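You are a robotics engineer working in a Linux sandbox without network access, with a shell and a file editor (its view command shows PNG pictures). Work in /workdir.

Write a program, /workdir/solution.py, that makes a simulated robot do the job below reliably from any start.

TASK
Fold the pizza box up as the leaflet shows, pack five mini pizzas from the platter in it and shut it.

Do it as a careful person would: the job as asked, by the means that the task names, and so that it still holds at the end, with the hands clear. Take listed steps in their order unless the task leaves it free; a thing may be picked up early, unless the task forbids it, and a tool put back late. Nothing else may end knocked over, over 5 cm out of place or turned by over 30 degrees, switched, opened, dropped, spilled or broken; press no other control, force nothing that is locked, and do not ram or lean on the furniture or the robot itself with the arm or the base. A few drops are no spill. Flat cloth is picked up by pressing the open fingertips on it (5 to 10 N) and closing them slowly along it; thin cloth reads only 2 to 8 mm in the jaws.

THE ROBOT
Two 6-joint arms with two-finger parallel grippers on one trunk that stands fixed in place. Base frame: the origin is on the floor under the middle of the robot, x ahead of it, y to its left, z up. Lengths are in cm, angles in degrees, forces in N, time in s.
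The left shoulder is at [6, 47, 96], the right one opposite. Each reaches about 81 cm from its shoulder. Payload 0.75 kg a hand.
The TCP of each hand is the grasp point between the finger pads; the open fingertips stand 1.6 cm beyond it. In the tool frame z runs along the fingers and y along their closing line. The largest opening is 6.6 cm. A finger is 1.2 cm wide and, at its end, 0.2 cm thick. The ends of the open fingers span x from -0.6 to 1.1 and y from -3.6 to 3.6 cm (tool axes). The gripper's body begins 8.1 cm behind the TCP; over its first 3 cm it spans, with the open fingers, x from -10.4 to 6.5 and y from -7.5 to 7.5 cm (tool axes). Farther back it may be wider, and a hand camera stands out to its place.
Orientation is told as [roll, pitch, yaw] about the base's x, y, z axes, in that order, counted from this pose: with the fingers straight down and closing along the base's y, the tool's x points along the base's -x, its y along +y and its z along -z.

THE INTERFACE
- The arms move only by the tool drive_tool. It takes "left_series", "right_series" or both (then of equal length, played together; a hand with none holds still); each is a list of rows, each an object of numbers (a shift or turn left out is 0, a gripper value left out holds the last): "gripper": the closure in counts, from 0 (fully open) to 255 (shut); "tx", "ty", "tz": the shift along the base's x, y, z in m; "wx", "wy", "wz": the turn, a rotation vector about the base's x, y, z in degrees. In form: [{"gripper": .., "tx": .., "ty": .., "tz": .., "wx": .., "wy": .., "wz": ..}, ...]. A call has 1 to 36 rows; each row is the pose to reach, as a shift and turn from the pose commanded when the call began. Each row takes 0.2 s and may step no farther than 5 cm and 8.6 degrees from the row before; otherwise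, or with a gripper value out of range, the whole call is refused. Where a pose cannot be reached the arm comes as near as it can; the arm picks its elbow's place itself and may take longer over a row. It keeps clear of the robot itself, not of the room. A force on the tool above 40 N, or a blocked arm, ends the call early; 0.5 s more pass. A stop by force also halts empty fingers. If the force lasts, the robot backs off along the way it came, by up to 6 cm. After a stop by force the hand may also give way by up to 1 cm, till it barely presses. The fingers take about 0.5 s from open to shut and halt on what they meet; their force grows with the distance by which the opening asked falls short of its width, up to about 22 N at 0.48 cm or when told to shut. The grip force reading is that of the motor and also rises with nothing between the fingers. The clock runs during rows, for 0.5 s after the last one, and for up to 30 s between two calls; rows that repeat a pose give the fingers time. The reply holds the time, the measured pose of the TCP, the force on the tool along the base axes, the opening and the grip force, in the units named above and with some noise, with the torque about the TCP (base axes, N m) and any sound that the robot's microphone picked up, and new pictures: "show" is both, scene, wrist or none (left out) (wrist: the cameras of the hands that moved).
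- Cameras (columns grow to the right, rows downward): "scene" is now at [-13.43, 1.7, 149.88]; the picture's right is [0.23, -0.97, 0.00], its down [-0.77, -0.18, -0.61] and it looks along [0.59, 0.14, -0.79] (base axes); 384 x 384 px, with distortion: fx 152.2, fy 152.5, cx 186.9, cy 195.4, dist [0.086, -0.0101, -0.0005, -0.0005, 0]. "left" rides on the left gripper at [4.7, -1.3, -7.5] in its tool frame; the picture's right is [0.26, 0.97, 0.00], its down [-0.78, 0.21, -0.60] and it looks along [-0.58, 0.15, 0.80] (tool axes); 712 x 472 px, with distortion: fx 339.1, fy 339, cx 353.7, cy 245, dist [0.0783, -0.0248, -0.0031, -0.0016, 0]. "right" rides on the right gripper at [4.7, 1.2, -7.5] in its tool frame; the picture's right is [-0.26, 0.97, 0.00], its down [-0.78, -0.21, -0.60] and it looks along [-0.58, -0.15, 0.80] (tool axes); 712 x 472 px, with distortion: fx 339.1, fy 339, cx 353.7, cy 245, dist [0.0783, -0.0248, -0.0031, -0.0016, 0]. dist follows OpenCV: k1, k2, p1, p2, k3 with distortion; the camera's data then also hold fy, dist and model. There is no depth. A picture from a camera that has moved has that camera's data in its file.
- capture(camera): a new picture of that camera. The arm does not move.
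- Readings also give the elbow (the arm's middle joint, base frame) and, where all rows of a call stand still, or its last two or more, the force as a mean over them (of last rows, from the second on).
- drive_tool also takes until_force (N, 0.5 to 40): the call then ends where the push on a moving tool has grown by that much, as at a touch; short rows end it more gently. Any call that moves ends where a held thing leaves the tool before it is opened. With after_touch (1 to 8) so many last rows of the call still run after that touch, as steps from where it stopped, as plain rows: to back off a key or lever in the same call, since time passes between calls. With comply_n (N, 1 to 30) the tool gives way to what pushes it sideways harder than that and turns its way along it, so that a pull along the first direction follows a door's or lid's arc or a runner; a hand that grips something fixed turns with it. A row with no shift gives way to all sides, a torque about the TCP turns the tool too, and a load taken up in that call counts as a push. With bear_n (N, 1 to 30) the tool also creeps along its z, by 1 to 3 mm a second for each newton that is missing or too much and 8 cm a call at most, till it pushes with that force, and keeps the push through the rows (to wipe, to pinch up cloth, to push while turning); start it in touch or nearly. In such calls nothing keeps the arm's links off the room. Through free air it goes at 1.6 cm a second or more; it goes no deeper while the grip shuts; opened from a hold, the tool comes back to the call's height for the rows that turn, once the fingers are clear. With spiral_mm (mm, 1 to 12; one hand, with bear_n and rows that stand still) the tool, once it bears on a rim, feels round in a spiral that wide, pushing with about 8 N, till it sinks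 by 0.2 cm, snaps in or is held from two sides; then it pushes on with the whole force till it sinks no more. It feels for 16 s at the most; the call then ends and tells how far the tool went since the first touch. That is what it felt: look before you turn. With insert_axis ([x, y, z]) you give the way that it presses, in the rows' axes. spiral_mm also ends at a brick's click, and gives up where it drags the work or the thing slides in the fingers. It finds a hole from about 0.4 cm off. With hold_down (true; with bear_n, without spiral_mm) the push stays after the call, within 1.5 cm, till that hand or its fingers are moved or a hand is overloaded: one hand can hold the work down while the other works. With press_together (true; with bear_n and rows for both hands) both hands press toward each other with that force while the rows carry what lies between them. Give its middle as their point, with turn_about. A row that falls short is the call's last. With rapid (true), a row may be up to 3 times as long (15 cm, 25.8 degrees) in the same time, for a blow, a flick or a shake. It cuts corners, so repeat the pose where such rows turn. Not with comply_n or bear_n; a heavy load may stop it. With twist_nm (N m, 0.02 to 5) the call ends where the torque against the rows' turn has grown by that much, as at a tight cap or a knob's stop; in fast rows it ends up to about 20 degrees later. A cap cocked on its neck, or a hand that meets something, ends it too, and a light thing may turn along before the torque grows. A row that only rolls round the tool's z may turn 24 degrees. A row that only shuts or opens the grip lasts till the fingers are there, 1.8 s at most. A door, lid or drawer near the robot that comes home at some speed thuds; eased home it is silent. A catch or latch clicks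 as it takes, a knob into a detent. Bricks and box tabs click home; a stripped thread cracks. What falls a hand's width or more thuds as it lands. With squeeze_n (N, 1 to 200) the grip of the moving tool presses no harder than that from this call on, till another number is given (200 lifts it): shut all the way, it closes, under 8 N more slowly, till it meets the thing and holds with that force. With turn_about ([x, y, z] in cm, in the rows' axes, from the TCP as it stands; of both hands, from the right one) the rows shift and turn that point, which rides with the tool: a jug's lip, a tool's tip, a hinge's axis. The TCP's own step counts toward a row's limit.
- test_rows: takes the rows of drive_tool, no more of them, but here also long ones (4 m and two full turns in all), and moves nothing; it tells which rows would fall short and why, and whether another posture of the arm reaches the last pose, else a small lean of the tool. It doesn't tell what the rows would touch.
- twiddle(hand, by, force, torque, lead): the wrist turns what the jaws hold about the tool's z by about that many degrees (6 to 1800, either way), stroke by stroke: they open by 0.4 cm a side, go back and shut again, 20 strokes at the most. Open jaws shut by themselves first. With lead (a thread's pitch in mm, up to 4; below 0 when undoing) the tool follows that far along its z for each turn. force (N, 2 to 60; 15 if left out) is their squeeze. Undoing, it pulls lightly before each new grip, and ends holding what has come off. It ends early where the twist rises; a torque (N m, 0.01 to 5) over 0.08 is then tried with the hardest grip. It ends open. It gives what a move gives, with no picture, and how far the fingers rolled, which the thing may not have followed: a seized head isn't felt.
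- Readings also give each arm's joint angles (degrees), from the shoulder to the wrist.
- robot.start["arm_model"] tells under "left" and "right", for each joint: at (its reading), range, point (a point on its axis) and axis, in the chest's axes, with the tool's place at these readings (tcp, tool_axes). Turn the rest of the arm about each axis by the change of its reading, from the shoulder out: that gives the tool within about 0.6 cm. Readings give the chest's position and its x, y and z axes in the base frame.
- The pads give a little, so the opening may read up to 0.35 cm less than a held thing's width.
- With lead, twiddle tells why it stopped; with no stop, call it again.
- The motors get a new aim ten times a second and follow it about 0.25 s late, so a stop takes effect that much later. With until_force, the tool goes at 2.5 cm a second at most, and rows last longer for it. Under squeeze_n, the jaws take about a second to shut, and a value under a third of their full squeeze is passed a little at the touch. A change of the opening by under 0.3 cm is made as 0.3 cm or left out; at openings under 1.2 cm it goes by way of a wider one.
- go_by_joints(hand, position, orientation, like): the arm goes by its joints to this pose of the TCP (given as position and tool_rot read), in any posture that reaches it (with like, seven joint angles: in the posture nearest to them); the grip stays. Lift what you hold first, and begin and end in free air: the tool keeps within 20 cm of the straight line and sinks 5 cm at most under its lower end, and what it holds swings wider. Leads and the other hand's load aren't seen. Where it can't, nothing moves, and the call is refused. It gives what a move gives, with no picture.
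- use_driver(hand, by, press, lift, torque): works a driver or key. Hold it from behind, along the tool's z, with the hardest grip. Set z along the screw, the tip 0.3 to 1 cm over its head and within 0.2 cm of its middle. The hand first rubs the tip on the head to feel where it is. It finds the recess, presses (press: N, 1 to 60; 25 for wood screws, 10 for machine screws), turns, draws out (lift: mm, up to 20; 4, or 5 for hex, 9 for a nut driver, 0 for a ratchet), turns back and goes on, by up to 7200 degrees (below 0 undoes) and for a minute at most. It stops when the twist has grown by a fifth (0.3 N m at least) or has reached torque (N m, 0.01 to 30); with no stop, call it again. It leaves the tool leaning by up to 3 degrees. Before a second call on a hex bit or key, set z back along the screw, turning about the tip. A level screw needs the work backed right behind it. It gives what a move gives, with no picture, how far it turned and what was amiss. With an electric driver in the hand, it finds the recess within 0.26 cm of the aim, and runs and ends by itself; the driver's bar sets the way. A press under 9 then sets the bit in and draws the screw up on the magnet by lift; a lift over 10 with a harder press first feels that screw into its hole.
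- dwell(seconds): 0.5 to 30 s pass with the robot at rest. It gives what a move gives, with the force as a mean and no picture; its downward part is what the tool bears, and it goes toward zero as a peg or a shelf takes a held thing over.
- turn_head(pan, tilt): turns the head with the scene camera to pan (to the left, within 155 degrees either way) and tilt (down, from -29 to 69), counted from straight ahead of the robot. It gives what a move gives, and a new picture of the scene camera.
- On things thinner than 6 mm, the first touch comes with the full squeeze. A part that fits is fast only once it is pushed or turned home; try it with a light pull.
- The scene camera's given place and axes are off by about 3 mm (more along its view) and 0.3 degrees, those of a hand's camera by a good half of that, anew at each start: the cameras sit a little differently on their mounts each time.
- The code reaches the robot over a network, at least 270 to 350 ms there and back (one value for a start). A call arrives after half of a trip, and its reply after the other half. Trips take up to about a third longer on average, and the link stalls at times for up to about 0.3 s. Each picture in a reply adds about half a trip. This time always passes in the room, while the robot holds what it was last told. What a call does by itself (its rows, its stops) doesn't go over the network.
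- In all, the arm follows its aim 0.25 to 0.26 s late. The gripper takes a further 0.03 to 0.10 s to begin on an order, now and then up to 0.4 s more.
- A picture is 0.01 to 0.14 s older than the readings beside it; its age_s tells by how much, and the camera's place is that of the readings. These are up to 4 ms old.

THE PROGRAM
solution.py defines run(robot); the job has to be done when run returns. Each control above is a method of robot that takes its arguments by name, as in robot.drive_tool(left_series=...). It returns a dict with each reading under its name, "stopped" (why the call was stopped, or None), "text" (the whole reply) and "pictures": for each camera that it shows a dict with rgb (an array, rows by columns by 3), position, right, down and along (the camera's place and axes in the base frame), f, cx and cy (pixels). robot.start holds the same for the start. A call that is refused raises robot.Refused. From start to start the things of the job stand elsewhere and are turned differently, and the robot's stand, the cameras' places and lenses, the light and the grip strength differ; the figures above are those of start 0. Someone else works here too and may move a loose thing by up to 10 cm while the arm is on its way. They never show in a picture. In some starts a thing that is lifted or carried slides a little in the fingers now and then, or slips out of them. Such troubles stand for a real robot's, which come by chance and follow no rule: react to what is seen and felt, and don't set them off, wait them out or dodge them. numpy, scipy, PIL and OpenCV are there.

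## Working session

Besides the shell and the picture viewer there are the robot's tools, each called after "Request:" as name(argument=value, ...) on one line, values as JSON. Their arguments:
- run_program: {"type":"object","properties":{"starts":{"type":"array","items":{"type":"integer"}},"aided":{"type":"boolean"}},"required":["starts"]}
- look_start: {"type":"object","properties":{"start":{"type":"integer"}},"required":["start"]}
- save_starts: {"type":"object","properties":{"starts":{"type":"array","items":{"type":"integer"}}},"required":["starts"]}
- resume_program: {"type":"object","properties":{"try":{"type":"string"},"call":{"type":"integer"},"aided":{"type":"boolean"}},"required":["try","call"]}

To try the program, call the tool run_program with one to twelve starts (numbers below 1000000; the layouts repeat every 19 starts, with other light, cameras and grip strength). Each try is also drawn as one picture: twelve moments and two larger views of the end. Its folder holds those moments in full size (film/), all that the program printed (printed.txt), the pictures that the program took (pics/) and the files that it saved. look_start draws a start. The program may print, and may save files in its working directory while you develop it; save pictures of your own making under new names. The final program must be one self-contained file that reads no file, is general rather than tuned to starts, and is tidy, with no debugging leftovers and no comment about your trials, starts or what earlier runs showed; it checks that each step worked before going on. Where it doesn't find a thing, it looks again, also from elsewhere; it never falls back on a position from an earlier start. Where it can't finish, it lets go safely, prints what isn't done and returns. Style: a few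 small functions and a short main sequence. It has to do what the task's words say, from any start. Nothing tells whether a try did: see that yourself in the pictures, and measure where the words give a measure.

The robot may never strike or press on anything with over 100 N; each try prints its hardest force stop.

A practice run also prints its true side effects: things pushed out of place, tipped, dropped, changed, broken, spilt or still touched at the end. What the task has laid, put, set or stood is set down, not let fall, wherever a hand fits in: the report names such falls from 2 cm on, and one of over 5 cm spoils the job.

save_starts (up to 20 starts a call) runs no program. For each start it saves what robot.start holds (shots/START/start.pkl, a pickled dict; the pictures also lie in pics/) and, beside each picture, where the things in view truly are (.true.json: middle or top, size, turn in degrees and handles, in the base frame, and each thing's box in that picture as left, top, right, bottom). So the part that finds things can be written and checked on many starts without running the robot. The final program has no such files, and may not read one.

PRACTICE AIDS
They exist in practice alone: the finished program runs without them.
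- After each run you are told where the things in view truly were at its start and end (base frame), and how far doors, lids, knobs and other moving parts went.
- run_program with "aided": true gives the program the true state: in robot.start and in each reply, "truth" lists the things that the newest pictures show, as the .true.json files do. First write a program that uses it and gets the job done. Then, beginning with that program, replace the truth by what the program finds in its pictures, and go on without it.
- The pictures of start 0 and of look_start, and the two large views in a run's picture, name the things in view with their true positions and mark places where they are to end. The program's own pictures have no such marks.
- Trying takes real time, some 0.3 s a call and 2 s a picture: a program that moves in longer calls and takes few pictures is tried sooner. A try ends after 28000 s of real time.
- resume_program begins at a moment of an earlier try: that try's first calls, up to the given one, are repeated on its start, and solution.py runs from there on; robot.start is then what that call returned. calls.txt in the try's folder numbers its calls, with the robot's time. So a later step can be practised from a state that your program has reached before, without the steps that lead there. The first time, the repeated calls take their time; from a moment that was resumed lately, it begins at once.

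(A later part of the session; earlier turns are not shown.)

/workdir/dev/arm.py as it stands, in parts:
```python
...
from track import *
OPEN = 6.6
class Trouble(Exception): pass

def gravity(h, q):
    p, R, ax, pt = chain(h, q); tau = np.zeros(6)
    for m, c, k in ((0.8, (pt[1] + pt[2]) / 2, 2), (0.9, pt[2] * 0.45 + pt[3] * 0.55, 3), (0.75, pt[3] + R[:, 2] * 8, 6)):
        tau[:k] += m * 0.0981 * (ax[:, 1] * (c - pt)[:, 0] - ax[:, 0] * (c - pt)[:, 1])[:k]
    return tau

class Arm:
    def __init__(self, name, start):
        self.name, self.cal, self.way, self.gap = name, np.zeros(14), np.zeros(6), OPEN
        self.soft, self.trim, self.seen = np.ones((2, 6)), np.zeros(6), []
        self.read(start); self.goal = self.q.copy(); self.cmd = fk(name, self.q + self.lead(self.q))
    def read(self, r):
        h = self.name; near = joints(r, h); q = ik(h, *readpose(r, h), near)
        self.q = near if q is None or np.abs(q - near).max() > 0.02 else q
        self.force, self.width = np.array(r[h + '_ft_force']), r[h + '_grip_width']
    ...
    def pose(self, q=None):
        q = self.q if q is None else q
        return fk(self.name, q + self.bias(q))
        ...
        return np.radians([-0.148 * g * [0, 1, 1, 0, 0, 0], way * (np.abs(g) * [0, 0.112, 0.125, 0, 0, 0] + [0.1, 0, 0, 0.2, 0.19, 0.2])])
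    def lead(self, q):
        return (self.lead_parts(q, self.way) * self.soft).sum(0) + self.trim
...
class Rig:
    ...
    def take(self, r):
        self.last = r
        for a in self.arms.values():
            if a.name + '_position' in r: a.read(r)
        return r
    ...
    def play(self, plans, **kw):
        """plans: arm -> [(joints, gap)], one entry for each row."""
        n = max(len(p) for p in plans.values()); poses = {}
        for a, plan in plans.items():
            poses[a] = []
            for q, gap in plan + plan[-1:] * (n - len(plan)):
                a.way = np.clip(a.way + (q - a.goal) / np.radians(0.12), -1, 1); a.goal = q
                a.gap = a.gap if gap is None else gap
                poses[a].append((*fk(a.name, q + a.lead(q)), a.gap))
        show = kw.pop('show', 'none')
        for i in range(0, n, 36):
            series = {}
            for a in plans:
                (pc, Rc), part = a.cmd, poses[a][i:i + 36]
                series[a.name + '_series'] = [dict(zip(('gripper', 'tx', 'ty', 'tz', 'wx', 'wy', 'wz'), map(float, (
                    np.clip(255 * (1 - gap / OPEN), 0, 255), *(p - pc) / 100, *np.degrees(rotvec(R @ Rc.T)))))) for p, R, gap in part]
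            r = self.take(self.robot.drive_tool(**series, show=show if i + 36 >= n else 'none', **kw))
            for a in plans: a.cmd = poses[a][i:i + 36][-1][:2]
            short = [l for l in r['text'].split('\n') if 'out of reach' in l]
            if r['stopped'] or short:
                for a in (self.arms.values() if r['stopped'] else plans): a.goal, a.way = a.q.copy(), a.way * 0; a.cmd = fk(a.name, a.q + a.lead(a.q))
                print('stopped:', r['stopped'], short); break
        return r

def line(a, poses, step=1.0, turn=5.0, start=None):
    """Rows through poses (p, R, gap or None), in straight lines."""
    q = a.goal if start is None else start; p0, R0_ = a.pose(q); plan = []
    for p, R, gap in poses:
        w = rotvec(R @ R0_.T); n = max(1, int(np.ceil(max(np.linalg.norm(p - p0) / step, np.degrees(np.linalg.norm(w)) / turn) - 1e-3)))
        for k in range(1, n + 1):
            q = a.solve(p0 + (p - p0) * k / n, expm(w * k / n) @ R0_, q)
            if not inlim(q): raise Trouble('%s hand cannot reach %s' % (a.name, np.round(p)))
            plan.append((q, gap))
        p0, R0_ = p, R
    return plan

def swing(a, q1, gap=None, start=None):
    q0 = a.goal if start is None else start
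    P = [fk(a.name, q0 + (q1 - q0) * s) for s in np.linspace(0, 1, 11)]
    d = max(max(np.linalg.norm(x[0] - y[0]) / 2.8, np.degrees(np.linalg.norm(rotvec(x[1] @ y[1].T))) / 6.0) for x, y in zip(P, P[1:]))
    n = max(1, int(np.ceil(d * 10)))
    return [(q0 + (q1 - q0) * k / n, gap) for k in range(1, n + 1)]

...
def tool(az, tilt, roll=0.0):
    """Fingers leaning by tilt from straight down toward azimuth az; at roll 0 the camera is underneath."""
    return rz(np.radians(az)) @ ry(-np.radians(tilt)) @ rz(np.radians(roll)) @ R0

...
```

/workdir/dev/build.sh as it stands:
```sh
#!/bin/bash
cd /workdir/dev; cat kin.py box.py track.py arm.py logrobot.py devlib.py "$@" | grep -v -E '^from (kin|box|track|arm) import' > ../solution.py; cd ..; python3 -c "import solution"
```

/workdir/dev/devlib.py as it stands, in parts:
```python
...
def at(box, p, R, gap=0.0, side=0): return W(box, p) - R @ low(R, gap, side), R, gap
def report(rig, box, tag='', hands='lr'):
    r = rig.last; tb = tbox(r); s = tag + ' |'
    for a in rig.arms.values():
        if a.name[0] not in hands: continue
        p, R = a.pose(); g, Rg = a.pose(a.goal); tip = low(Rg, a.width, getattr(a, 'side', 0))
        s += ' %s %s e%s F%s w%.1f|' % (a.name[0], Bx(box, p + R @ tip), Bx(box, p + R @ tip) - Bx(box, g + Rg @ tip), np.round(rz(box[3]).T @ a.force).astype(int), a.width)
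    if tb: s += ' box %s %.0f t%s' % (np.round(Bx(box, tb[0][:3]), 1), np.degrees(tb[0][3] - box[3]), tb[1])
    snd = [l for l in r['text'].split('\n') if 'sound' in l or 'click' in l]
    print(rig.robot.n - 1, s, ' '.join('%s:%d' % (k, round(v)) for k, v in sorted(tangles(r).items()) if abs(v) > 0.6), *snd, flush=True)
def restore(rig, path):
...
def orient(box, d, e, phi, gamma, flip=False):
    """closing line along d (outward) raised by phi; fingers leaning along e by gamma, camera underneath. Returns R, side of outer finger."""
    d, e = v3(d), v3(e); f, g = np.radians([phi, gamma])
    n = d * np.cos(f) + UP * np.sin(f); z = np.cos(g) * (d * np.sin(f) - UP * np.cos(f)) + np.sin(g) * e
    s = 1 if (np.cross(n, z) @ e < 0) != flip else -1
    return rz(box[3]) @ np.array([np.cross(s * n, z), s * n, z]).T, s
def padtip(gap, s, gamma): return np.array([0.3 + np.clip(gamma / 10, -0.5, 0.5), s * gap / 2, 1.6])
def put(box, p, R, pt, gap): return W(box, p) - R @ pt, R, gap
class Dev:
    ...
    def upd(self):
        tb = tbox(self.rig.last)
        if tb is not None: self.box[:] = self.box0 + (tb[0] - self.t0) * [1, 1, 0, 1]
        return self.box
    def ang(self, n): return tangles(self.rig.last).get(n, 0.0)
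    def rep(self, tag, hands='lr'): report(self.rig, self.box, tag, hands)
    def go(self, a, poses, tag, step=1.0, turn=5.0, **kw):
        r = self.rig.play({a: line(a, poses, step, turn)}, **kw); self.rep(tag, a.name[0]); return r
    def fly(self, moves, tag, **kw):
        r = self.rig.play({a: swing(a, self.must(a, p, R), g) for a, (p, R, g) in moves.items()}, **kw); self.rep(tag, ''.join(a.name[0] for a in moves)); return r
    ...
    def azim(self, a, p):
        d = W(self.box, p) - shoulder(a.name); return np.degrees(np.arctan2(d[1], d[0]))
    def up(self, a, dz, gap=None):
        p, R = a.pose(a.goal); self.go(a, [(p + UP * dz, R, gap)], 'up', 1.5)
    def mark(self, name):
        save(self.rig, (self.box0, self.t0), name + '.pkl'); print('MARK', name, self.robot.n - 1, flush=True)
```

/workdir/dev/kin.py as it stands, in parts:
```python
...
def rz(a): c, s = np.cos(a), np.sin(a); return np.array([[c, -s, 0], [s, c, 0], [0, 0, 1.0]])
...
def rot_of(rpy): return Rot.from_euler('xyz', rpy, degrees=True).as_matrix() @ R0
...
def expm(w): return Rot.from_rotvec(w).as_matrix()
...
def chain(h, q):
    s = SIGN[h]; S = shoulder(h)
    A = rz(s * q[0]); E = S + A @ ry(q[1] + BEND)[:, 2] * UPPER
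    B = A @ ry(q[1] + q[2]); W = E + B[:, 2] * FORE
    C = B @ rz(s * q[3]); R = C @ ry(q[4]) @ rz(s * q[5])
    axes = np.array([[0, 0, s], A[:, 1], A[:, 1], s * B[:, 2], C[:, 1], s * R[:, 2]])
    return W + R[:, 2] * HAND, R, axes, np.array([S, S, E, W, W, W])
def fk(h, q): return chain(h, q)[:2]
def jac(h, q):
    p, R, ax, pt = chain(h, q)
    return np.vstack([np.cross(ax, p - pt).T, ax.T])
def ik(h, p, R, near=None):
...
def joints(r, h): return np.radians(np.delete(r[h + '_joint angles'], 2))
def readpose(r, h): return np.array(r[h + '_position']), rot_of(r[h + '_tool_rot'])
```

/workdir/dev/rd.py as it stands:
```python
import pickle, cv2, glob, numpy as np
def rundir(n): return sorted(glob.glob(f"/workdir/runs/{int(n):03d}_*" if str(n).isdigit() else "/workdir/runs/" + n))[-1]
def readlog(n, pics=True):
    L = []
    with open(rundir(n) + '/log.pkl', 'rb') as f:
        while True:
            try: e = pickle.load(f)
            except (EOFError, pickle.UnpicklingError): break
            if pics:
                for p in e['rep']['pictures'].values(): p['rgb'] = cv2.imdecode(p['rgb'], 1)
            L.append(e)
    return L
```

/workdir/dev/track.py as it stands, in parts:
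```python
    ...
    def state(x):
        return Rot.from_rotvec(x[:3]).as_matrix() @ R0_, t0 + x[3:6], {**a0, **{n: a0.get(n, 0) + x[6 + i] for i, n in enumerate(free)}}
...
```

```bash
cd /workdir/dev; cat > an5.py <<'E'
from kin import *
from arm import gravity
from rd import readlog
import sys
np.set_printoptions(precision=2, suppress=True, linewidth=200)
L=readlog(sys.argv[1],False); h=sys.argv[2]
cmd=None; qp=None
for e in L:
    r=e['rep']
    if e['name']=='go_by_joints' and e['kw']['hand']==h: cmd=(np.array(e['kw']['position']),rot_of(e['kw']['orientation']))
    elif e['name']=='drive_tool' and h+'_series' in e['kw'] and cmd is not None:
        w=e['kw'][h+'_series'][-1]
        cmd=(cmd[0]+100*np.array([w['tx'],w['ty'],w['tz']]),expm(np.radians([w['wx'],w['wy'],w['wz']]))@cmd[1])
    else: continue
    if r.get('stopped') or 'out of reach' in r.get('text',''): break
    q=ik(h,*readpose(r,h),joints(r,h)); qc=ik(h,*cmd,q)
    J=jac(h,q); tau=J[:3].T@np.array(r[h+'_ft_force'])/100+J[3:].T@np.array(r[h+'_torque'])
    g=gravity(h,q)
    print('%3d'%e['n'],' | '.join('%6.1f %5.2f %5.2f'%(0 if qp is None else np.degrees(q-qp)[j],np.degrees(qc-q)[j]+(0.148*g[j] if j in(1,2) else 0),tau[j]) for j in range(6)))
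    qp=q
E
python3 an5.py 010_start12 left
```

```text
  1    0.0 -0.15  0.23 |    0.0 -0.57 -0.16 |    0.0  0.63 -1.89 |    0.0  0.06  0.13 |    0.0 -0.24 -0.95 |    0.0 -0.15  0.01
  3    5.4  0.10 -0.13 |   22.0  0.77  0.14 |   -7.6 -0.46  1.74 |   -0.0  0.18 -0.14 |  -30.6 -0.30  1.18 |  -32.2 -0.11 -0.04
  4    1.2  0.23 -0.22 |   21.5  0.74  0.30 |  -23.9 -0.22  2.26 |    0.1  0.12 -0.07 |    7.4  0.21  1.49 |   60.1  0.17 -0.02
  5   11.9 -0.02 -0.25 |  -17.1 -0.77  0.26 |   29.9  0.49 -1.68 |   -0.2  0.27  0.02 |  -22.7 -0.20 -0.95 | -109.9 -0.34  0.05
  6   -4.7 -0.07  0.61 |   15.2  0.69 -0.19 |   -7.7 -0.33  1.52 |    0.2  0.03 -0.05 |  -22.4 -0.22  0.80 |   65.0  0.04 -0.09
  7   -6.0 -0.08 -0.01 |   -1.7 -0.75  1.36 |  -12.7 -0.28 -0.04 |    0.0  0.01 -0.13 |   44.2  0.10 -0.58 |   94.5  0.49 -0.08
  8    4.3 -0.01  0.21 |  -18.7 -0.80  0.78 |   25.1  0.50 -1.21 |   -0.4  0.41  0.07 |  -25.8 -0.49 -0.76 | -129.1 -0.79  0.02
  9   -6.3  0.11 -0.11 |  -22.4 -0.56 -0.17 |    5.8  0.49 -2.04 |    0.8  0.03 -0.09 |   31.2  0.35 -1.38 |   17.1  0.58 -0.01
 20   -5.8 -0.21  0.96 |   62.4  1.21  0.77 |  -61.1 -0.53  2.45 |   20.2  0.70 -0.15 |   -2.1 -0.13  1.77 |  -61.2 -0.44 -0.04
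 21   -0.2 -0.01 -0.06 |    6.7  1.34 -3.22 |    1.1 -0.01  1.39 |    2.2  0.25 -0.11 |   -6.7 -0.86  2.57 |   -3.3 -0.34 -0.03
 22    0.4  0.36 -1.60 |   -1.9 -0.69 -0.63 |    3.7  0.46 -3.08 |    0.3  0.41 -0.12 |   -2.7 -0.22 -2.25 |   -0.3 -0.37 -0.06
 23    0.3  0.12 -1.21 |   -0.7 -0.82  1.03 |    0.7 -0.14 -1.13 |   -0.0 -0.03 -0.13 |    0.3  0.43 -1.46 |    0.1  0.20  0.03
 24    0.1  0.11 -1.08 |   -1.2 -0.87  0.32 |    0.5  0.06 -2.40 |   -0.2 -0.08  0.09 |    0.4  0.55 -2.17 |    0.5  0.10  0.05
 25   -0.9 -0.07 -0.19 |   -1.1 -0.87  1.95 |   -6.3 -0.59  0.68 |   -1.5 -0.07 -0.11 |    7.2  0.43 -0.33 |    2.0  0.25  0.05
 26   -1.8 -0.05  0.43 |    6.7  1.11  0.92 |  -16.2 -0.75  2.51 |    3.0  0.35 -0.37 |   18.1  0.58  2.26 |    4.1  0.09 -0.03
 27   -0.1  0.01  0.67 |    6.3  0.98 -1.24 |    1.1  0.37  2.17 |    0.9  0.33 -0.09 |   -6.1 -0.89  3.01 |   -3.1 -0.39  0.06
 28    0.4  0.52 -1.80 |   -3.6 -0.93 -0.78 |    7.0  0.58 -3.50 |    0.5  0.39 -0.13 |   -4.5  0.10 -3.08 |   -1.5  0.22 -0.08
 29   -0.0  0.57 -1.78 |   -0.5 -1.09  0.66 |    0.5  0.24 -2.75 |   -0.1  0.21 -0.10 |    0.2  0.77 -3.19 |    0.5  0.37 -0.02
 30    0.6  0.08 -0.86 |   -1.7 -0.63 -0.08 |    1.3 -0.22 -2.78 |    0.0  0.02  0.12 |    0.4  0.67 -2.74 |    0.4  0.22 -0.02
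 31   -0.6 -0.29 -0.57 |    0.6 -1.01  2.44 |   -9.2 -0.35  0.87 |   -1.3  0.15 -0.38 |    8.3  0.23 -0.51 |    2.9  0.06  0.00
 32    1.6  0.12 -1.36 |   -9.6 -1.41  0.13 |   16.3  1.27 -2.45 |   -3.0 -0.27  0.02 |  -14.9 -0.89 -2.20 |   -3.3  0.07  0.04
 33   -0.1  0.22  0.69 |    6.4  1.13 -2.66 |    1.6  0.38  1.69 |    1.7  0.20  0.03 |   -7.4 -0.96  2.67 |   -3.0 -0.24 -0.04
 34    0.4 -0.19  0.25 |    0.2  0.91 -4.52 |   -0.5  0.86 -1.78 |    0.1  0.06  0.47 |   -0.4 -0.56  0.43 |    0.3 -0.51  0.05
 35   -0.1 -0.10 -0.23 |   -0.5 -1.32  0.15 |    0.2  0.93 -2.45 |   -0.6  0.15  0.27 |    0.5 -0.03 -2.18 |    0.2  0.02  0.03
 36   -0.0 -0.10 -1.22 |   -1.4 -1.00  0.15 |    0.7  0.32 -2.51 |   -0.2 -0.04  0.03 |    0.6  0.34 -2.31 |    0.3  0.17  0.05
 37   -1.0 -0.14 -0.54 |   -0.8 -1.03  2.13 |   -6.9 -0.23  0.69 |   -1.6  0.08 -0.27 |    7.7 -0.08 -0.44 |    2.2  0.18  0.00
 38  -11.9 -0.12 -0.49 |  -46.0 -0.92  0.16 |   61.6  0.81 -1.90 |    2.9  0.18  0.03 |  -17.4 -0.17 -1.14 |    2.1  0.16 -0.06
 42   38.9  0.09  0.01 |   19.5  0.86  0.39 |  -16.6 -0.60  1.83 |  -18.5 -0.16  0.01 |    3.8  0.35  1.04 |   30.4  0.21  0.04
 43   -0.0  0.10 -0.20 |    8.5  1.21 -4.16 |    1.1  0.22 -0.75 |    0.7  0.22 -0.19 |   -9.8 -0.29  0.69 |   -1.2  0.02  0.05
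 44   -0.2 -1.09  1.09 |    0.6  1.38 -3.24 |   -1.2 -0.68  2.26 |    0.1  0.16  0.14 |    1.1 -0.14  1.77 |    0.5 -1.62  0.20
 45   -0.3 -0.77  0.68 |   -0.1 -1.03  1.94 |   -0.1 -0.59  0.26 |    0.2 -0.26  0.20 |    0.3  0.42 -0.60 |   -1.0 -0.42  0.08
 46   -0.4 -0.57  0.95 |   -1.1 -0.96  2.82 |    0.0 -0.92  1.75 |   -0.0 -0.47  0.28 |    1.3  0.51  0.14 |   -0.5 -0.11  0.11
 47    1.2  0.12 -0.12 |   -6.1 -0.91  2.14 |    1.0 -0.19  1.06 |   -1.1 -0.03  0.05 |    5.2 -0.12 -0.12 |    2.4  0.11  0.09
 48    3.0  0.21  0.26 |   -3.5 -0.67  0.68 |    1.6  0.43 -1.87 |   -9.8 -0.55  0.14 |   -2.5 -0.28 -1.28 |   10.2  0.59  0.05
 49    0.1  0.14  0.11 |    9.1  0.75 -2.40 |    1.3  0.41 -1.29 |   -1.9 -0.32  0.10 |  -10.2 -0.35 -0.03 |    2.1  0.61  0.06
 50   -0.7 -1.01  1.31 |    0.5  1.10 -1.54 |   -1.0 -0.93  2.74 |    0.9 -0.24  0.39 |    0.6  0.14  1.98 |   -2.0  0.09 -0.09
 51   -0.3 -0.71  1.18 |   -0.1 -1.21  2.80 |   -0.7 -0.28  1.07 |    0.3 -0.35  0.45 |    0.8  0.16 -0.16 |   -0.3  0.16  0.08
 52   -1.0  0.03 -0.04 |   -1.4 -0.81  2.05 |   -0.1 -0.44  1.00 |   -0.1  0.02  0.09 |    1.0  0.44 -0.02 |   -0.3 -0.06  0.05
 53    1.8  0.20  0.10 |   -5.9 -0.94  1.88 |    0.8 -0.07  1.03 |    0.4 -0.01  0.01 |    5.7 -0.15 -0.00 |    0.9  0.18 -0.04
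 54   -3.4 -0.20  0.27 |    0.6  0.65  0.32 |   -4.6 -0.09  1.89 |    9.8  0.67 -0.01 |    7.5  0.02  1.02 |   -9.6 -0.49 -0.02
 55   -0.2 -0.02 -0.07 |    8.1  1.24 -3.70 |    1.7  0.19 -0.57 |    1.7 -0.38 -0.13 |   -9.8 -0.51  0.71 |   -1.8  0.36  0.03
 56   -0.1  0.03 -0.15 |    0.1  1.13 -3.68 |   -0.2  0.35 -0.93 |   -0.6  0.24 -0.11 |   -0.3 -0.20  0.12 |    0.6 -0.27  0.09
 57    0.0 -0.02 -0.18 |   -0.6 -0.79  0.82 |    0.0  0.34 -1.49 |   -0.1  0.13  0.04 |    1.1 -0.06 -1.05 |    0.2 -0.17  0.02
 58   -0.0 -0.01  0.19 |   -1.3 -0.77  1.54 |    0.0  0.19  0.17 |   -0.2  0.04 -0.01 |    1.4 -0.11 -0.42 |   -0.1  0.28 -0.02
 59    1.8  0.17 -0.16 |   -6.1 -0.67  1.31 |    1.3 -0.28 -0.10 |   -0.6  0.03 -0.06 |    4.1  0.46 -0.61 |    2.5  0.11  0.02
 60  -41.0  0.33 -0.28 |  -20.0 -0.86  0.15 |   14.6  0.69 -1.78 |   18.5  0.46  0.03 |   -0.7 -0.20 -1.21 |  -33.3 -0.02 -0.09
```

```bash
cd /workdir/dev
python3 - <<'E'
import re
s=open('arm.py').read()
s=s.replace("""            for q, gap in plan + plan[-1:] * (n - len(plan)):
                a.way = np.clip(a.way + (q - a.goal) / np.radians(0.12), -1, 1); a.goal = q
                a.gap = a.gap if gap is None else gap
                poses[a].append((*fk(a.name, q + a.lead(q)), a.gap))""",
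"""            for q, gap, push in plan + plan[-1:] * (n - len(plan)):
                a.way = np.clip(a.way + (q + a.strain(q, push) - a.goal - a.strain(a.goal, a.push)) / np.radians(0.12), -1, 1); a.goal, a.push = q, push
                a.gap = a.gap if gap is None else gap
                poses[a].append((*fk(a.name, q + a.lead(q) + a.strain(q, push)), a.gap))""")
s=s.replace("a.goal, a.way = a.q.copy(), a.way * 0;","a.goal, a.way, a.push = a.q.copy(), a.way * 0, np.zeros(3);")
s=s.replace("self.soft, self.trim, self.seen = np.ones((2, 6)), np.zeros(6), []","self.soft, self.trim, self.seen, self.push = np.ones((2, 6)), np.zeros(6), [], np.zeros(3)")
s=s.replace("    def lead(self, q):","""    def strain(self, q, push):
        p, R, ax, pt = chain(self.name, q)
        return GIVE * (np.cross(ax, p + R[:, 2] * 1.6 - pt) @ push) / 100
    def lead(self, q):""")
s=s.replace("OPEN = 6.6","OPEN = 6.6\nGIVE = np.radians([0.75, 0.15, 0.15, 0.8, 0.4, 0.0])")
s=s.replace("""def line(a, poses, step=1.0, turn=5.0, start=None):""","""def line(a, poses, step=1.0, turn=5.0, start=None):""")
s=s.replace("""p0, R0_ = a.pose(q); plan = []
    for p, R, gap in poses:
""","""p0, R0_ = a.pose(q); plan = []; f0 = a.push
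    for p, R, gap, *f in poses:
        f = np.array(f[0], float) if f else np.zeros(3)
""")
s=s.replace("max(np.linalg.norm(p - p0) / step,","max(np.linalg.norm(p - p0) / step, np.linalg.norm(f - f0) / 8,")
s=s.replace("plan.append((q, gap))\n        p0, R0_ = p, R","plan.append((q, gap, f0 + (f - f0) * k / n))\n        p0, R0_, f0 = p, R, f")
s=s.replace("return [(q0 + (q1 - q0) * k / n, gap) for","return [(q0 + (q1 - q0) * k / n, gap, np.zeros(3)) for")
open('arm.py','w').write(s)
E
cat > exp6.py <<'E'
def run(robot):
    D = Dev(robot, 1500, '/workdir/runs/010_start12/state.pkl'); L, Rr, box = D.L, D.R, D.box
    F = lambda f: (rz(box[3]) @ np.array(f, float),)
    def hold(u, v):
        Rh = tool(D.azim(Rr, [u, v, 0]) + 10, 38); Rr.side = 0
        D.fly({Rr: at(box, [u, v, 7], Rh)}, 'R above')
        D.go(Rr, [at(box, [u, v, 1.0], Rh), at(box, [u, v, 0.3], Rh), at(box, [u, v, 0.3], Rh) + F([0, 0, -15])], 'R hold'); D.upd()
    def arc(s, th, pre, v0, dz=0.0):
        t = np.radians(th); return [s * (9.65 + (4.8 - pre) * np.cos(t) + 0.15 * np.sin(t)), v0, 0.15 + (4.8 - pre) * np.sin(t) - 0.15 * np.cos(t) + dz]
    def lift(s, v0, gamma, beta, pre, dth):
        name = 'side+' if s > 0 else 'side-'; D.upd()
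        R, k = orient(box, (s, 0), (0, -1), -beta, gamma); L.side = k; G = 6.0; pt = padtip(G, k, gamma)
        P = lambda p, g=G: put(box, p, R, pt, g)
        D.fly({L: P([s * 15.1, v0, 7])}, 'L above')
        D.go(L, [P([s * 15.0, v0, 1]), P([s * 15.0, v0, 0]), P([s * 15.0, v0, 0]) + F([0, 0, -4])], 'L down')
        D.go(L, [P([s * 14.45, v0, 0]) + F([-s * pre, 0, -4])] * 3, 'preload', 0.3)
        D.go(L, [P(arc(s, th, 0, v0)) + F([-s * pre * np.cos(np.radians(th)), 0, -pre * np.sin(np.radians(th)) * 0.5]) for th in np.arange(dth, 50.1, dth)], 'arc', 3)
        ok = D.ang(name) > 10
        p, _ = L.pose(L.goal); D.go(L, [(p + rz(box[3]) @ [s * 0.5, 0, 0.5], R, G), (p + rz(box[3]) @ [s * 2.5, 0, 0.5], R, G), (p + rz(box[3]) @ [s * 2.5, 0, 4], R, G)], 'release')
        return D.ang(name) > 10
    def spring(s, v0, gamma):
        name = 'side+' if s > 0 else 'side-'
        R, k = orient(box, (s, 0), (0, -1), -5, gamma); L.side = k; G = 6.6; pt = padtip(G, k, gamma)
        P = lambda p, g=G: put(box, p, R, pt, g)
        for top in (70, 90, 110, 130):
            D.upd(); th0 = D.ang(name); a0 = arc(s, th0, -0.6, v0); a0[2] = max(0.2, a0[2] - 1.2)
            path = [P([a0[0], v0, 7]), P(a0)]
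            for th in np.linspace(th0, top, 7):
                t = np.radians(th)
                path.append(P(arc(s, th, 0.1, v0, -min(1.2, 4.8 * np.sin(t) - 0.1)) if th < 90 else [s * (9.65 + 3.6 * np.cos(t) + 0.15 * np.sin(t)), v0, 0.15 + 3.6 * np.sin(t) - 0.15 * np.cos(t)]))
            D.go(L, path, 'push %d' % top)
            D.go(L, path[-2:2:-1] + [P([s * 14.5, v0, 3]), P([s * 14.5, v0, 7])], 'back')
            D.rig.take(D.robot.dwell(seconds=3)); D.rep('dwell', '')
    hold(-5, 4)
    for var in ((20, 7, 6, 10), (20, 10, 10, 12.5), (20, 10, 4, 16.66)):
        try:
            if lift(1, 4, *var): D.mark('lifted'); spring(1, 4, 20); break
        except Trouble as e: print(e)
    D.fly({L: at(box, [0, 22, 14], tool(-70, 20))}, 'away'); D.up(Rr, 6); D.upd()
    hold(4, 2)
    for var in ((5, 7, 6, 10), (5, 15, 10, 12.5), (5, 7, 4, 16.66)):
        try:
            if lift(-1, 2, *var): D.mark('lifted2'); spring(-1, 2, 5); break
        except Trouble as e: print(e)
    D.fly({L: at(box, [0, 22, 14], tool(-70, 20))}, 'away', show='both'); D.up(Rr, 6)
E
./build.sh exp6.py
```

```text
(no output)
```

Request:
resume_program(try="010_start12", call=17, aided=true)

```text
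start 12: the program ran to its end; ended at 143 s after 38 calls; force stops 0; side effects: none; picture: runs/011_start12/film.png
truly, at the start (base frame, cm): pizza box middle [40.1, 6.6, 74.1], turned -1.0 degrees; mini pizza middle [35.9, -25.5, 76.0], turned -84.0 degrees; pizza box inside top [40.1, 6.8, 74.3], turned -1.0 degrees; mini pizza middle [43.7, -29.0, 76.0], turned 136.0 degrees; mini pizza middle [28.6, -31.5, 76.0], turned -14.0 degrees; mini pizza middle [44.2, -38.4, 76.0], turned 66.0 degrees; mini pizza middle [36.4, -35.0, 76.0], turned -154.0 degrees; pizza box left front ear middle [27.9, -5.9, 74.1], turned to -0.0 degrees (shut 90.0, open 0.0); pizza box left side middle [28.1, 6.8, 74.1], turned to 0.0 degrees (shut 90.0, open 0.0); pizza box front wall middle [39.9, -6.0, 74.1], turned to -0.0 degrees (shut 90.0, open 0.0); pizza box wall top middle [39.9, -8.7, 74.1], turned to -0.0 degrees (shut 90.0, open 0.0); pizza box inner wall middle [39.9, -11.4, 74.1], turned to 0.0 degrees (shut 90.0, open 0.0); pizza box left back ear middle [28.3, 19.3, 74.1], turned to 0.0 degrees (shut 90.0, open 0.0); pizza box right front ear middle [52.0, -6.3, 74.1], turned to -0.0 degrees (shut 90.0, open 0.0); pizza box back wall middle [40.3, 19.2, 74.1], turned to -0.0 degrees (shut 90.0, open 0.0); pizza box right side middle [52.2, 6.4, 74.1], turned to 0.0 degrees (shut 90.0, open 0.0)
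truly, at the end (base frame, cm): pizza box middle [39.9, 6.2, 74.2], turned -2.0 degrees; mini pizza middle [35.9, -25.5, 76.0], turned -84.0 degrees; pizza box inside top [39.9, 6.3, 74.3], turned -2.0 degrees; mini pizza middle [43.7, -29.0, 76.0], turned 136.0 degrees; mini pizza middle [28.6, -31.5, 76.0], turned -14.0 degrees; mini pizza middle [44.2, -38.4, 76.0], turned 66.0 degrees; mini pizza middle [36.4, -35.0, 76.0], turned -154.0 degrees; pizza box right side middle [51.9, 5.8, 74.2], turned to 0.0 degrees (shut 90.0, open 0.0); pizza box back wall middle [40.2, 18.7, 74.1], turned to -0.0 degrees (shut 90.0, open 0.0); pizza box lid middle [40.5, 30.8, 74.1], turned to 0.0 degrees (shut 90.0, open 0.0); pizza box right back ear middle [52.3, 18.4, 74.2], turned to 0.0 degrees (shut 90.0, open 0.0); pizza box front wall middle [39.5, -6.4, 74.2], turned to 0.0 degrees (shut 90.0, open 0.0); pizza box left side middle [27.8, 6.5, 74.2], turned to 0.6 degrees (shut 90.0, open 0.0); pizza box right front ear middle [51.6, -6.9, 74.2], turned to 0.0 degrees (shut 90.0, open 0.0); pizza box right lid wing middle [51.6, 30.8, 74.2], turned to 0.0 degrees (shut 90.0, open 0.0); pizza box left lid wing middle [29.5, 31.4, 74.2], turned to 0.0 degrees (shut 90.0, open 0.0)
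truly, parts that move: pizza box left front ear turns from 90 (shut) to 0 (open) degrees: -0 at the start, -0 to -0 on the way, 0 at the end; pizza box left side turns from 90 (shut) to 0 (open) degrees: 0 at the start, 0 to 0.6 on the way, 0.6 at the end; pizza box front wall turns from 90 (shut) to 0 (open) degrees: -0 at the start, -0 to -0 on the way, 0 at the end; pizza box wall top turns from 90 (shut) to 0 (open) degrees: -0 at the start, -0 to -0 on the way, 0 at the end; pizza box inner wall turns from 90 (shut) to 0 (open) degrees: 0 at the start, 0 to 0 on the way, 0 at the end; pizza box left back ear turns from 90 (shut) to 0 (open) degrees: 0 at the start, 0 to 0 on the way, 0 at the end; pizza box right front ear turns from 90 (shut) to 0 (open) degrees: -0 at the start, -0 to -0 on the way, 0 at the end; pizza box back wall turns from 90 (shut) to 0 (open) degrees: -0 at the start, -0 to -0 on the way, -0 at the end
16 arc | l [12.43  3.36  3.27] e[-0.68 -0.64 -0.41] F[11 -8 -3] w6.0| box [-0.1 -0.5  0.1] -1 t0 
17 release | l [15.72  4.06  7.96] e[0.12 0.06 0.28] F[ 4 -3 -2] w6.0| box [-0.1 -0.5  0.1] -1 t0 
18 away | l [ 0.2  22.04 13.87] e[ 0.09 -0.   -0.13] F[ 6 -2 -2] w0.0| box [-0.1 -0.5  0.1] -1 t0 
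19 up | r [-5.09  4.26  6.49] e[-0.19  0.36  0.19] F[ 1  3 -5] w0.0| box [-0.2 -0.8  0.2] -1 t0 
20 R above | r [4.25 1.95 7.08] e[ 0.25 -0.05  0.08] F[ -8 -10   1] w0.0| box [-0.1 -0.5  0.2] -1 t0 
21 R hold | r [4.29 1.87 0.51] e[ 0.29 -0.13  0.21] F[ 4  5 16] w0.0| box [-0.1 -0.4  0.1] -1 t0 
22 L above | l [-15.5    2.03   6.95] e[-0.14  0.03 -0.02] F[-3  5  0] w6.0| box [-0.1 -0.5  0.1] -1 t0 
23 L down | l [-15.4    2.19  -0.06] e[-0.15  0.19 -0.03] F[-1  0  8] w6.0| box [-0.1 -0.5  0.1] -1 t0 
24 preload | l [-14.65   2.27  -0.02] e[0.11 0.27 0.02] F[-9  5  5] w6.1| box [-0.1 -0.5  0.1] -1 t0 
25 arc | l [-12.72   2.61   3.23] e[ 0.37  0.61 -0.47] F[-1  0 -6] w6.0| box [-0.1 -0.5  0.1] -1 t0 
26 release | l [-15.77   1.95   7.68] e[-0.17 -0.05 -0.02] F[ 0 -1 -4] w6.0| box [-0.1 -0.5  0.1] -1 t0 
27 L above | l [-15.46   1.91   7.01] e[-0.11 -0.09  0.08] F[ 3 -7 -2] w6.0| box [-0.1 -0.5  0.1] -1 t0 
stopped: None ["left hand out of reach, approached as far as the arm can: row 7 (row 7: the arm would meet the robot's body; short by 0.4 cm and 0.0 degrees)"]
28 L down | l [-15.4    2.03   0.43] e[0. 0. 0.] F[ 1 -1  3] w6.0| box [-0.1 -0.5  0.1] -1 t0 
29 preload | l [-15.07   2.38  -0.09] e[-0.26  0.38  0.  ] F[-19  16  28] w6.2| box [-0.1 -0.5  0.1] -1 t0 
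30 arc | l [-11.91   3.28   2.78] e[ 1.19  1.28 -0.89] F[ 0  0 -4] w6.0| box [ 0.1 -0.5  0.1] -1 t0 
31 release | l [-15.73   2.47   6.79] e[-0.13  0.47 -0.88] F[ 0  0 -5] w6.0| box [ 0.1 -0.5  0.1] -1 t0 
32 L above | l [-15.34   2.5    6.18] e[ 0.01  0.5  -0.79] F[-3  6  1] w6.0| box [-0.1 -0.5  0.1] -1 t0 
33 L down | l [-15.34   2.46  -0.09] e[-0.08  0.46 -0.06] F[-5  9 28] w6.0| box [-0.1 -0.5  0.1] -1 t0 
34 preload | l [-15.32   2.48  -0.09] e[-0.52  0.49 -0.04] F[-15  18  30] w6.2| box [-0.1 -0.5  0.1] -1 t0 
35 arc | l [-12.79   2.85   2.61] e[ 0.29  0.85 -1.09] F[ 0  0 -6] w6.0| box [ 0.  -0.5  0.1] -1 t0 
36 release | l [-15.66   2.47   6.88] e[-0.05  0.47 -0.82] F[ 0 -1 -4] w6.0| box [ 0.  -0.6  0.1] -1 t0 
37 away | l [-0.21 22.34 13.08] e[-0.09  0.38 -0.92] F[ 7 -3 -1] w0.0| box [ 0.  -0.6  0.1] -1 t0 
38 up | r [4.   1.73 6.76] e[ 0.2  -0.17  0.46] F[ 0  1 -4] w0.0| box [-0.3 -0.8  0.2] -2 t0
```

```bash
cd /workdir; cat runs/011_start12/printed.txt | head -18
```

```text
1 R above | r [-5.22  3.9   6.94] e[-0.22 -0.1  -0.06] F[-4 -7  2] w0.0| box [-0.1 -0.5  0.1] -1 t0 
2 R hold | r [-5.12  4.    0.51] e[-0.12 -0.    0.21] F[-1 -3 18] w0.0| box [-0.1 -0.5  0.1] -1 t0 
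3 L above | l [15.22  4.17  7.06] e[-0.13  0.17  0.09] F[-11   6   0] w6.0| box [-0.1 -0.5  0.1] -1 t0 
4 L down | l [15.17  4.14 -0.06] e[-0.03  0.14 -0.04] F[-8  5 13] w5.9| box [-0.1 -0.5  0.1] -1 t0 
5 preload | l [14.65  4.05 -0.02] e[-0.09  0.05  0.01] F[15 -6 -3] w6.1| box [-0.1 -0.5  0.1] -1 t0 
6 arc | l [12.14  3.12  3.34] e[-0.97 -0.88 -0.36] F[11 -7 -4] w6.0| box [-0.1 -0.5  0.1] -1 t0 
7 release | l [15.64  3.97  7.84] e[ 0.04 -0.03  0.14] F[ 1  0 -3] w6.0| box [-0.1 -0.5  0.1] -1 t0 
8 L above | l [15.43  3.94  6.9 ] e[ 0.08 -0.06 -0.05] F[-9  5  1] w6.0| box [-0.1 -0.5  0.1] -1 t0 
9 L down | l [15.22  4.25 -0.06] e[ 0.01  0.25 -0.03] F[-6  4 10] w5.9| box [-0.1 -0.5  0.1] -1 t0 
10 preload | l [14.63  4.02 -0.01] e[-0.12  0.02  0.05] F[17 -4 -2] w6.1| box [-0.1 -0.5  0.1] -1 t0 
11 arc | l [11.49  2.88  2.96] e[-1.61 -1.12 -0.73] F[12 -7 -3] w6.0| box [-0.2 -0.4  0.1] -1 t0 
12 release | l [15.55  4.09  7.9 ] e[-0.05  0.09  0.21] F[ 1 -2 -3] w6.0| box [-0.2 -0.4  0.1] -1 t0 
13 L above | l [15.41  4.17  7.33] e[0.06 0.17 0.38] F[ 3 -1 -2] w6.0| box [-0.1 -0.5  0.1] -1 t0 
14 L down | l [15.09  4.25 -0.05] e[-0.05  0.25 -0.03] F[ 2  1 13] w5.8| box [-0.1 -0.5  0.1] -1 t0 
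15 preload | l [14.79  4.23 -0.04] e[0.07 0.23 0.01] F[14 -5 -2] w6.0| box [-0.1 -0.5  0.1] -1 t0 
16 arc | l [12.43  3.36  3.27] e[-0.68 -0.64 -0.41] F[11 -8 -3] w6.0| box [-0.1 -0.5  0.1] -1 t0 
17 release | l [15.72  4.06  7.96] e[0.12 0.06 0.28] F[ 4 -3 -2] w6.0| box [-0.1 -0.5  0.1] -1 t0 
18 away | l [ 0.2  22.04 13.87] e[ 0.09 -0.   -0.13] F[ 6 -2 -2] w0.0| box [-0.1 -0.5  0.1] -1 t0 
```

```bash
cd /workdir/dev; sed -i "s/'%s:%d' % (k, round(v)) for k, v in sorted(tangles(r).items()) if abs(v) > 0.6/'%s:%.1f' % (k, v) for k, v in sorted(tangles(r).items()) if abs(v) > 0.15/" devlib.py
cat > exp7.py <<'E'
def run(robot):
    D = Dev(robot, 1500, '/workdir/runs/010_start12/state.pkl'); L, Rr, box = D.L, D.R, D.box
    F = lambda f: (rz(box[3]) @ np.array(f, float),)
    def hold(u, v):
        Rh = tool(D.azim(Rr, [u, v, 0]) + 10, 38); Rr.side = 0
        D.fly({Rr: at(box, [u, v, 7], Rh)}, 'R above')
        D.go(Rr, [at(box, [u, v, 1.0], Rh), at(box, [u, v, 0.3], Rh), at(box, [u, v, 0.3], Rh) + F([0, 0, -15])], 'R hold'); D.upd()
    def arc(s, th, pre, v0, dz=0.0):
        t = np.radians(th); return [s * (9.65 + (4.8 - pre) * np.cos(t) + 0.15 * np.sin(t)), v0, 0.15 + (4.8 - pre) * np.sin(t) - 0.15 * np.cos(t) + dz]
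    def lift(s, v0, gamma, beta, pre, dth):
        name = 'side+' if s > 0 else 'side-'; D.upd()
        R, k = orient(box, (s, 0), (0, -1), -beta, gamma); L.side = k; G = 6.0; pt = padtip(G, k, gamma)
        P = lambda p, g=G: put(box, p, R, pt, g)
        D.fly({L: P([s * 15.1, v0, 7])}, 'L above')
        D.go(L, [P([s * 15.0, v0, 1]), P([s * 15.0, v0, 0]), P([s * 15.0, v0, 0]) + F([0, 0, -4])], 'L down')
        D.go(L, [P([s * 14.45, v0, 0]) + F([-s * pre, 0, -4])] * 3, 'preload', 0.3)
        for th in np.arange(0, 14 * dth, dth):
            D.go(L, [P(arc(s, th, 0, v0)) + F([-s * pre * np.cos(np.radians(th)), 0, -pre * np.sin(np.radians(th)) * 0.5])], 'arc %.0f' % th, 3)
            if th > 6 and D.ang(name) < 1.5: break
        ok = D.ang(name) > 10
        p, _ = L.pose(L.goal); D.go(L, [(p + rz(box[3]) @ [s * 0.5, 0, 0.5], R, G), (p + rz(box[3]) @ [s * 2.5, 0, 0.5], R, G), (p + rz(box[3]) @ [s * 2.5, 0, 4], R, G)], 'release')
        return D.ang(name) > 10
    hold(4, 2)
    lift(-1, 2, 0, 6, 8, 1.5)
    D.fly({L: at(box, [0, 22, 14], tool(-70, 20))}, 'away'); D.up(Rr, 6); D.upd()
    hold(-5, 4)
    lift(1, 4, 20, 8, 8, 1.5)
E
./build.sh exp7.py
```

```text
(no output)
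```

Request:
resume_program(try="010_start12", call=17, aided=true)

```text
start 12: the program ran to its end; ended at 111 s after 26 calls; force stops 0; side effects: pizza box is still touched; picture: runs/012_start12/film.png
truly, at the start (base frame, cm): pizza box middle [40.1, 6.6, 74.1], turned -1.0 degrees; mini pizza middle [35.9, -25.5, 76.0], turned -84.0 degrees; pizza box inside top [40.1, 6.8, 74.3], turned -1.0 degrees; mini pizza middle [43.7, -29.0, 76.0], turned 136.0 degrees; mini pizza middle [28.6, -31.5, 76.0], turned -14.0 degrees; mini pizza middle [44.2, -38.4, 76.0], turned 66.0 degrees; mini pizza middle [36.4, -35.0, 76.0], turned -154.0 degrees; pizza box left front ear middle [27.9, -5.9, 74.1], turned to -0.0 degrees (shut 90.0, open 0.0); pizza box left side middle [28.1, 6.8, 74.1], turned to 0.0 degrees (shut 90.0, open 0.0); pizza box front wall middle [39.9, -6.0, 74.1], turned to -0.0 degrees (shut 90.0, open 0.0); pizza box wall top middle [39.9, -8.7, 74.1], turned to -0.0 degrees (shut 90.0, open 0.0); pizza box inner wall middle [39.9, -11.4, 74.1], turned to 0.0 degrees (shut 90.0, open 0.0); pizza box left back ear middle [28.3, 19.3, 74.1], turned to 0.0 degrees (shut 90.0, open 0.0); pizza box right front ear middle [52.0, -6.3, 74.1], turned to -0.0 degrees (shut 90.0, open 0.0); pizza box back wall middle [40.3, 19.2, 74.1], turned to -0.0 degrees (shut 90.0, open 0.0); pizza box right side middle [52.2, 6.4, 74.1], turned to 0.0 degrees (shut 90.0, open 0.0)
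truly, at the end (base frame, cm): pizza box middle [40.1, 6.4, 74.1], turned -1.0 degrees; mini pizza middle [35.9, -25.5, 76.0], turned -84.0 degrees; pizza box inside top [40.1, 6.5, 74.3], turned -1.0 degrees; mini pizza middle [28.6, -31.5, 76.0], turned -14.0 degrees; mini pizza middle [44.2, -38.4, 76.0], turned 66.0 degrees; mini pizza middle [36.4, -35.0, 76.0], turned -154.0 degrees; pizza box left side middle [28.0, 6.6, 74.2], turned to 0.0 degrees (shut 90.0, open 0.0); pizza box right side middle [52.2, 6.1, 74.2], turned to 0.2 degrees (shut 90.0, open 0.0); pizza box back wall middle [40.4, 18.9, 74.1], turned to 0.0 degrees (shut 90.0, open 0.0); pizza box left back ear middle [28.3, 19.1, 74.2], turned to 0.0 degrees (shut 90.0, open 0.0); pizza box right back ear middle [52.4, 18.6, 74.2], turned to 0.0 degrees (shut 90.0, open 0.0); pizza box front wall middle [39.9, -6.2, 74.2], turned to 0.0 degrees (shut 90.0, open 0.0); pizza box left front ear middle [27.8, -6.1, 74.2], turned to 0.0 degrees (shut 90.0, open 0.0); pizza box right front ear middle [51.9, -6.6, 74.2], turned to 0.0 degrees (shut 90.0, open 0.0); pizza box wall top middle [39.8, -8.9, 74.2], turned to -0.0 degrees (shut 90.0, open 0.0); pizza box lid middle [40.6, 31.0, 74.2], turned to -0.0 degrees (shut 90.0, open 0.0)
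truly, parts that move: pizza box left front ear turns from 90 (shut) to 0 (open) degrees: -0 at the start, -0 to -0 on the way, 0 at the end; pizza box left side turns from 90 (shut) to 0 (open) degrees: 0 at the start, 0 to 0 on the way, 0 at the end; pizza box front wall turns from 90 (shut) to 0 (open) degrees: -0 at the start, -0 to -0 on the way, 0 at the end; pizza box wall top turns from 90 (shut) to 0 (open) degrees: -0 at the start, -0 to -0 on the way, -0 at the end; pizza box inner wall turns from 90 (shut) to 0 (open) degrees: 0 at the start, 0 to 0 on the way, -0 at the end; pizza box left back ear turns from 90 (shut) to 0 (open) degrees: 0 at the start, 0 to 0 on the way, 0 at the end; pizza box right front ear turns from 90 (shut) to 0 (open) degrees: -0 at the start, -0 to -0 on the way, 0 at the end; pizza box back wall turns from 90 (shut) to 0 (open) degrees: -0 at the start, -0 to -0 on the way, 0 at the end

3 L above | l [-15.22   2.14   7.07] e[0.01 0.14 0.08] F[-3  6  1] w6.0| box [-0.1 -0.5  0.1] -1 t0 
4 L down | l [-15.26   2.19  -0.07] e[-0.14  0.19 -0.05] F[-2  2 13] w6.0| box [-0.1 -0.5  0.1] -1 t0 
5 preload | l [-14.79   2.15  -0.06] e[-0.19  0.15 -0.05] F[-14  10   7] w6.0| box [-0.1 -0.5  0.1] -1 t0 
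6 arc 0 | l [-14.72   2.1   -0.02] e[-0.14  0.11 -0.  ] F[-11   5  -4] w6.0| box [-0.1 -0.5  0.1] -1 t0 
7 arc 2 | l [-14.67   2.1    0.01] e[-0.09  0.1  -0.1 ] F[-9  2 -4] w6.0| box [-0.1 -0.5  0.1] -1 t0 
8 arc 3 | l [-14.64   2.08   0.06] e[-0.06  0.08 -0.18] F[-8  0 -6] w6.0| box [-0.1 -0.5  0.1] -1 t0 
9 arc 4 | l [-14.61   2.13   0.09] e[-0.03  0.13 -0.27] F[-8  0 -6] w6.0| box [ 0.  -0.5  0.1] -1 t0 
10 arc 6 | l [-14.55   2.16   0.11] e[ 0.02  0.16 -0.38] F[-8  0 -6] w6.0| box [ 0.  -0.5  0.1] -1 t0 
11 arc 8 | l [-14.52   2.23   0.14] e[ 0.04  0.23 -0.47] F[-6 -1 -9] w6.0| box [ 0.  -0.5  0.1] -1 t0 
12 release | l [-17.15   2.04   4.62] e[-0.09  0.04  0.01] F[ 0  0 -4] w6.0| box [ 0.  -0.5  0.1] -1 t0 
13 away | l [-0.05 22.02 14.06] e[0.07 0.06 0.06] F[ 6 -1 -2] w0.0| box [ 0.  -0.5  0.1] -1 t0 
14 up | r [3.88 2.   6.57] e[-0.02 -0.    0.27] F[ 1  2 -3] w0.0| box [-0.2 -0.8  0.2] -1 t0 
15 R above | r [-5.24  4.13  6.97] e[-0.24  0.13 -0.03] F[ 5 10 -4] w0.0| box [-0.1 -0.5  0.2] -1 t0 
16 R hold | r [-5.11  4.14  0.52] e[-0.11  0.14  0.22] F[ 0 -1 19] w0.0| box [-0.1 -0.4  0.1] -1 t0 
17 L above | l [15.27  3.92  6.88] e[-0.09 -0.08 -0.09] F[-10   6   1] w6.0| box [-0.1 -0.5  0.1] -1 t0 
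18 L down | l [14.99  4.06 -0.05] e[-0.16  0.06 -0.03] F[ 2  1 15] w5.8| box [-0.1 -0.5  0.1] -1 t0 
19 preload | l [14.65  4.01 -0.03] e[-0.11  0.01  0.01] F[17 -7 -3] w6.1| box [-0.1 -0.5  0.1] -1 t0 
20 arc 0 | l [14.59  3.71  0.41] e[-0.13 -0.29  0.45] F[-2  3 -2] w6.0| box [-0.1 -0.5  0.1] -1 t0 side+:1.2
21 arc 2 | l [13.01  1.74  0.46] e[-1.7  -2.26  0.37] F[ 2 -1 -2] w6.0| box [-0.1 -0.5  0.1] -1 t0 side+:1.2
22 arc 3 | l [12.84  1.83  0.5 ] e[-1.86 -2.17  0.29] F[-2  1 -2] w6.0| box [-0.1 -0.5  0.1] -1 t0 side+:1.2
23 arc 4 | l [12.73  1.9   0.3 ] e[-1.97 -2.1  -0.04] F[12 -8 -3] w6.0| box [-0.1 -0.5  0.1] -1 t0 side+:0.6
24 arc 6 | l [12.56  2.03  0.31] e[-2.13 -1.97 -0.16] F[ 1  0 -2] w6.0| box [-0.1 -0.5  0.1] -1 t0 side+:0.3
25 arc 8 | l [12.48  2.14  0.27] e[-2.2  -1.86 -0.32] F[12 -9 -4] w6.0| box [-0.1 -0.5  0.1] -1 t0 side+:0.2
26 release | l [17.24  3.89  4.84] e[ 0.06 -0.11  0.24] F[ 4 -2 -4] w6.0| box [-0.1 -0.5  0.1] -1 t0 side+:0.2
```

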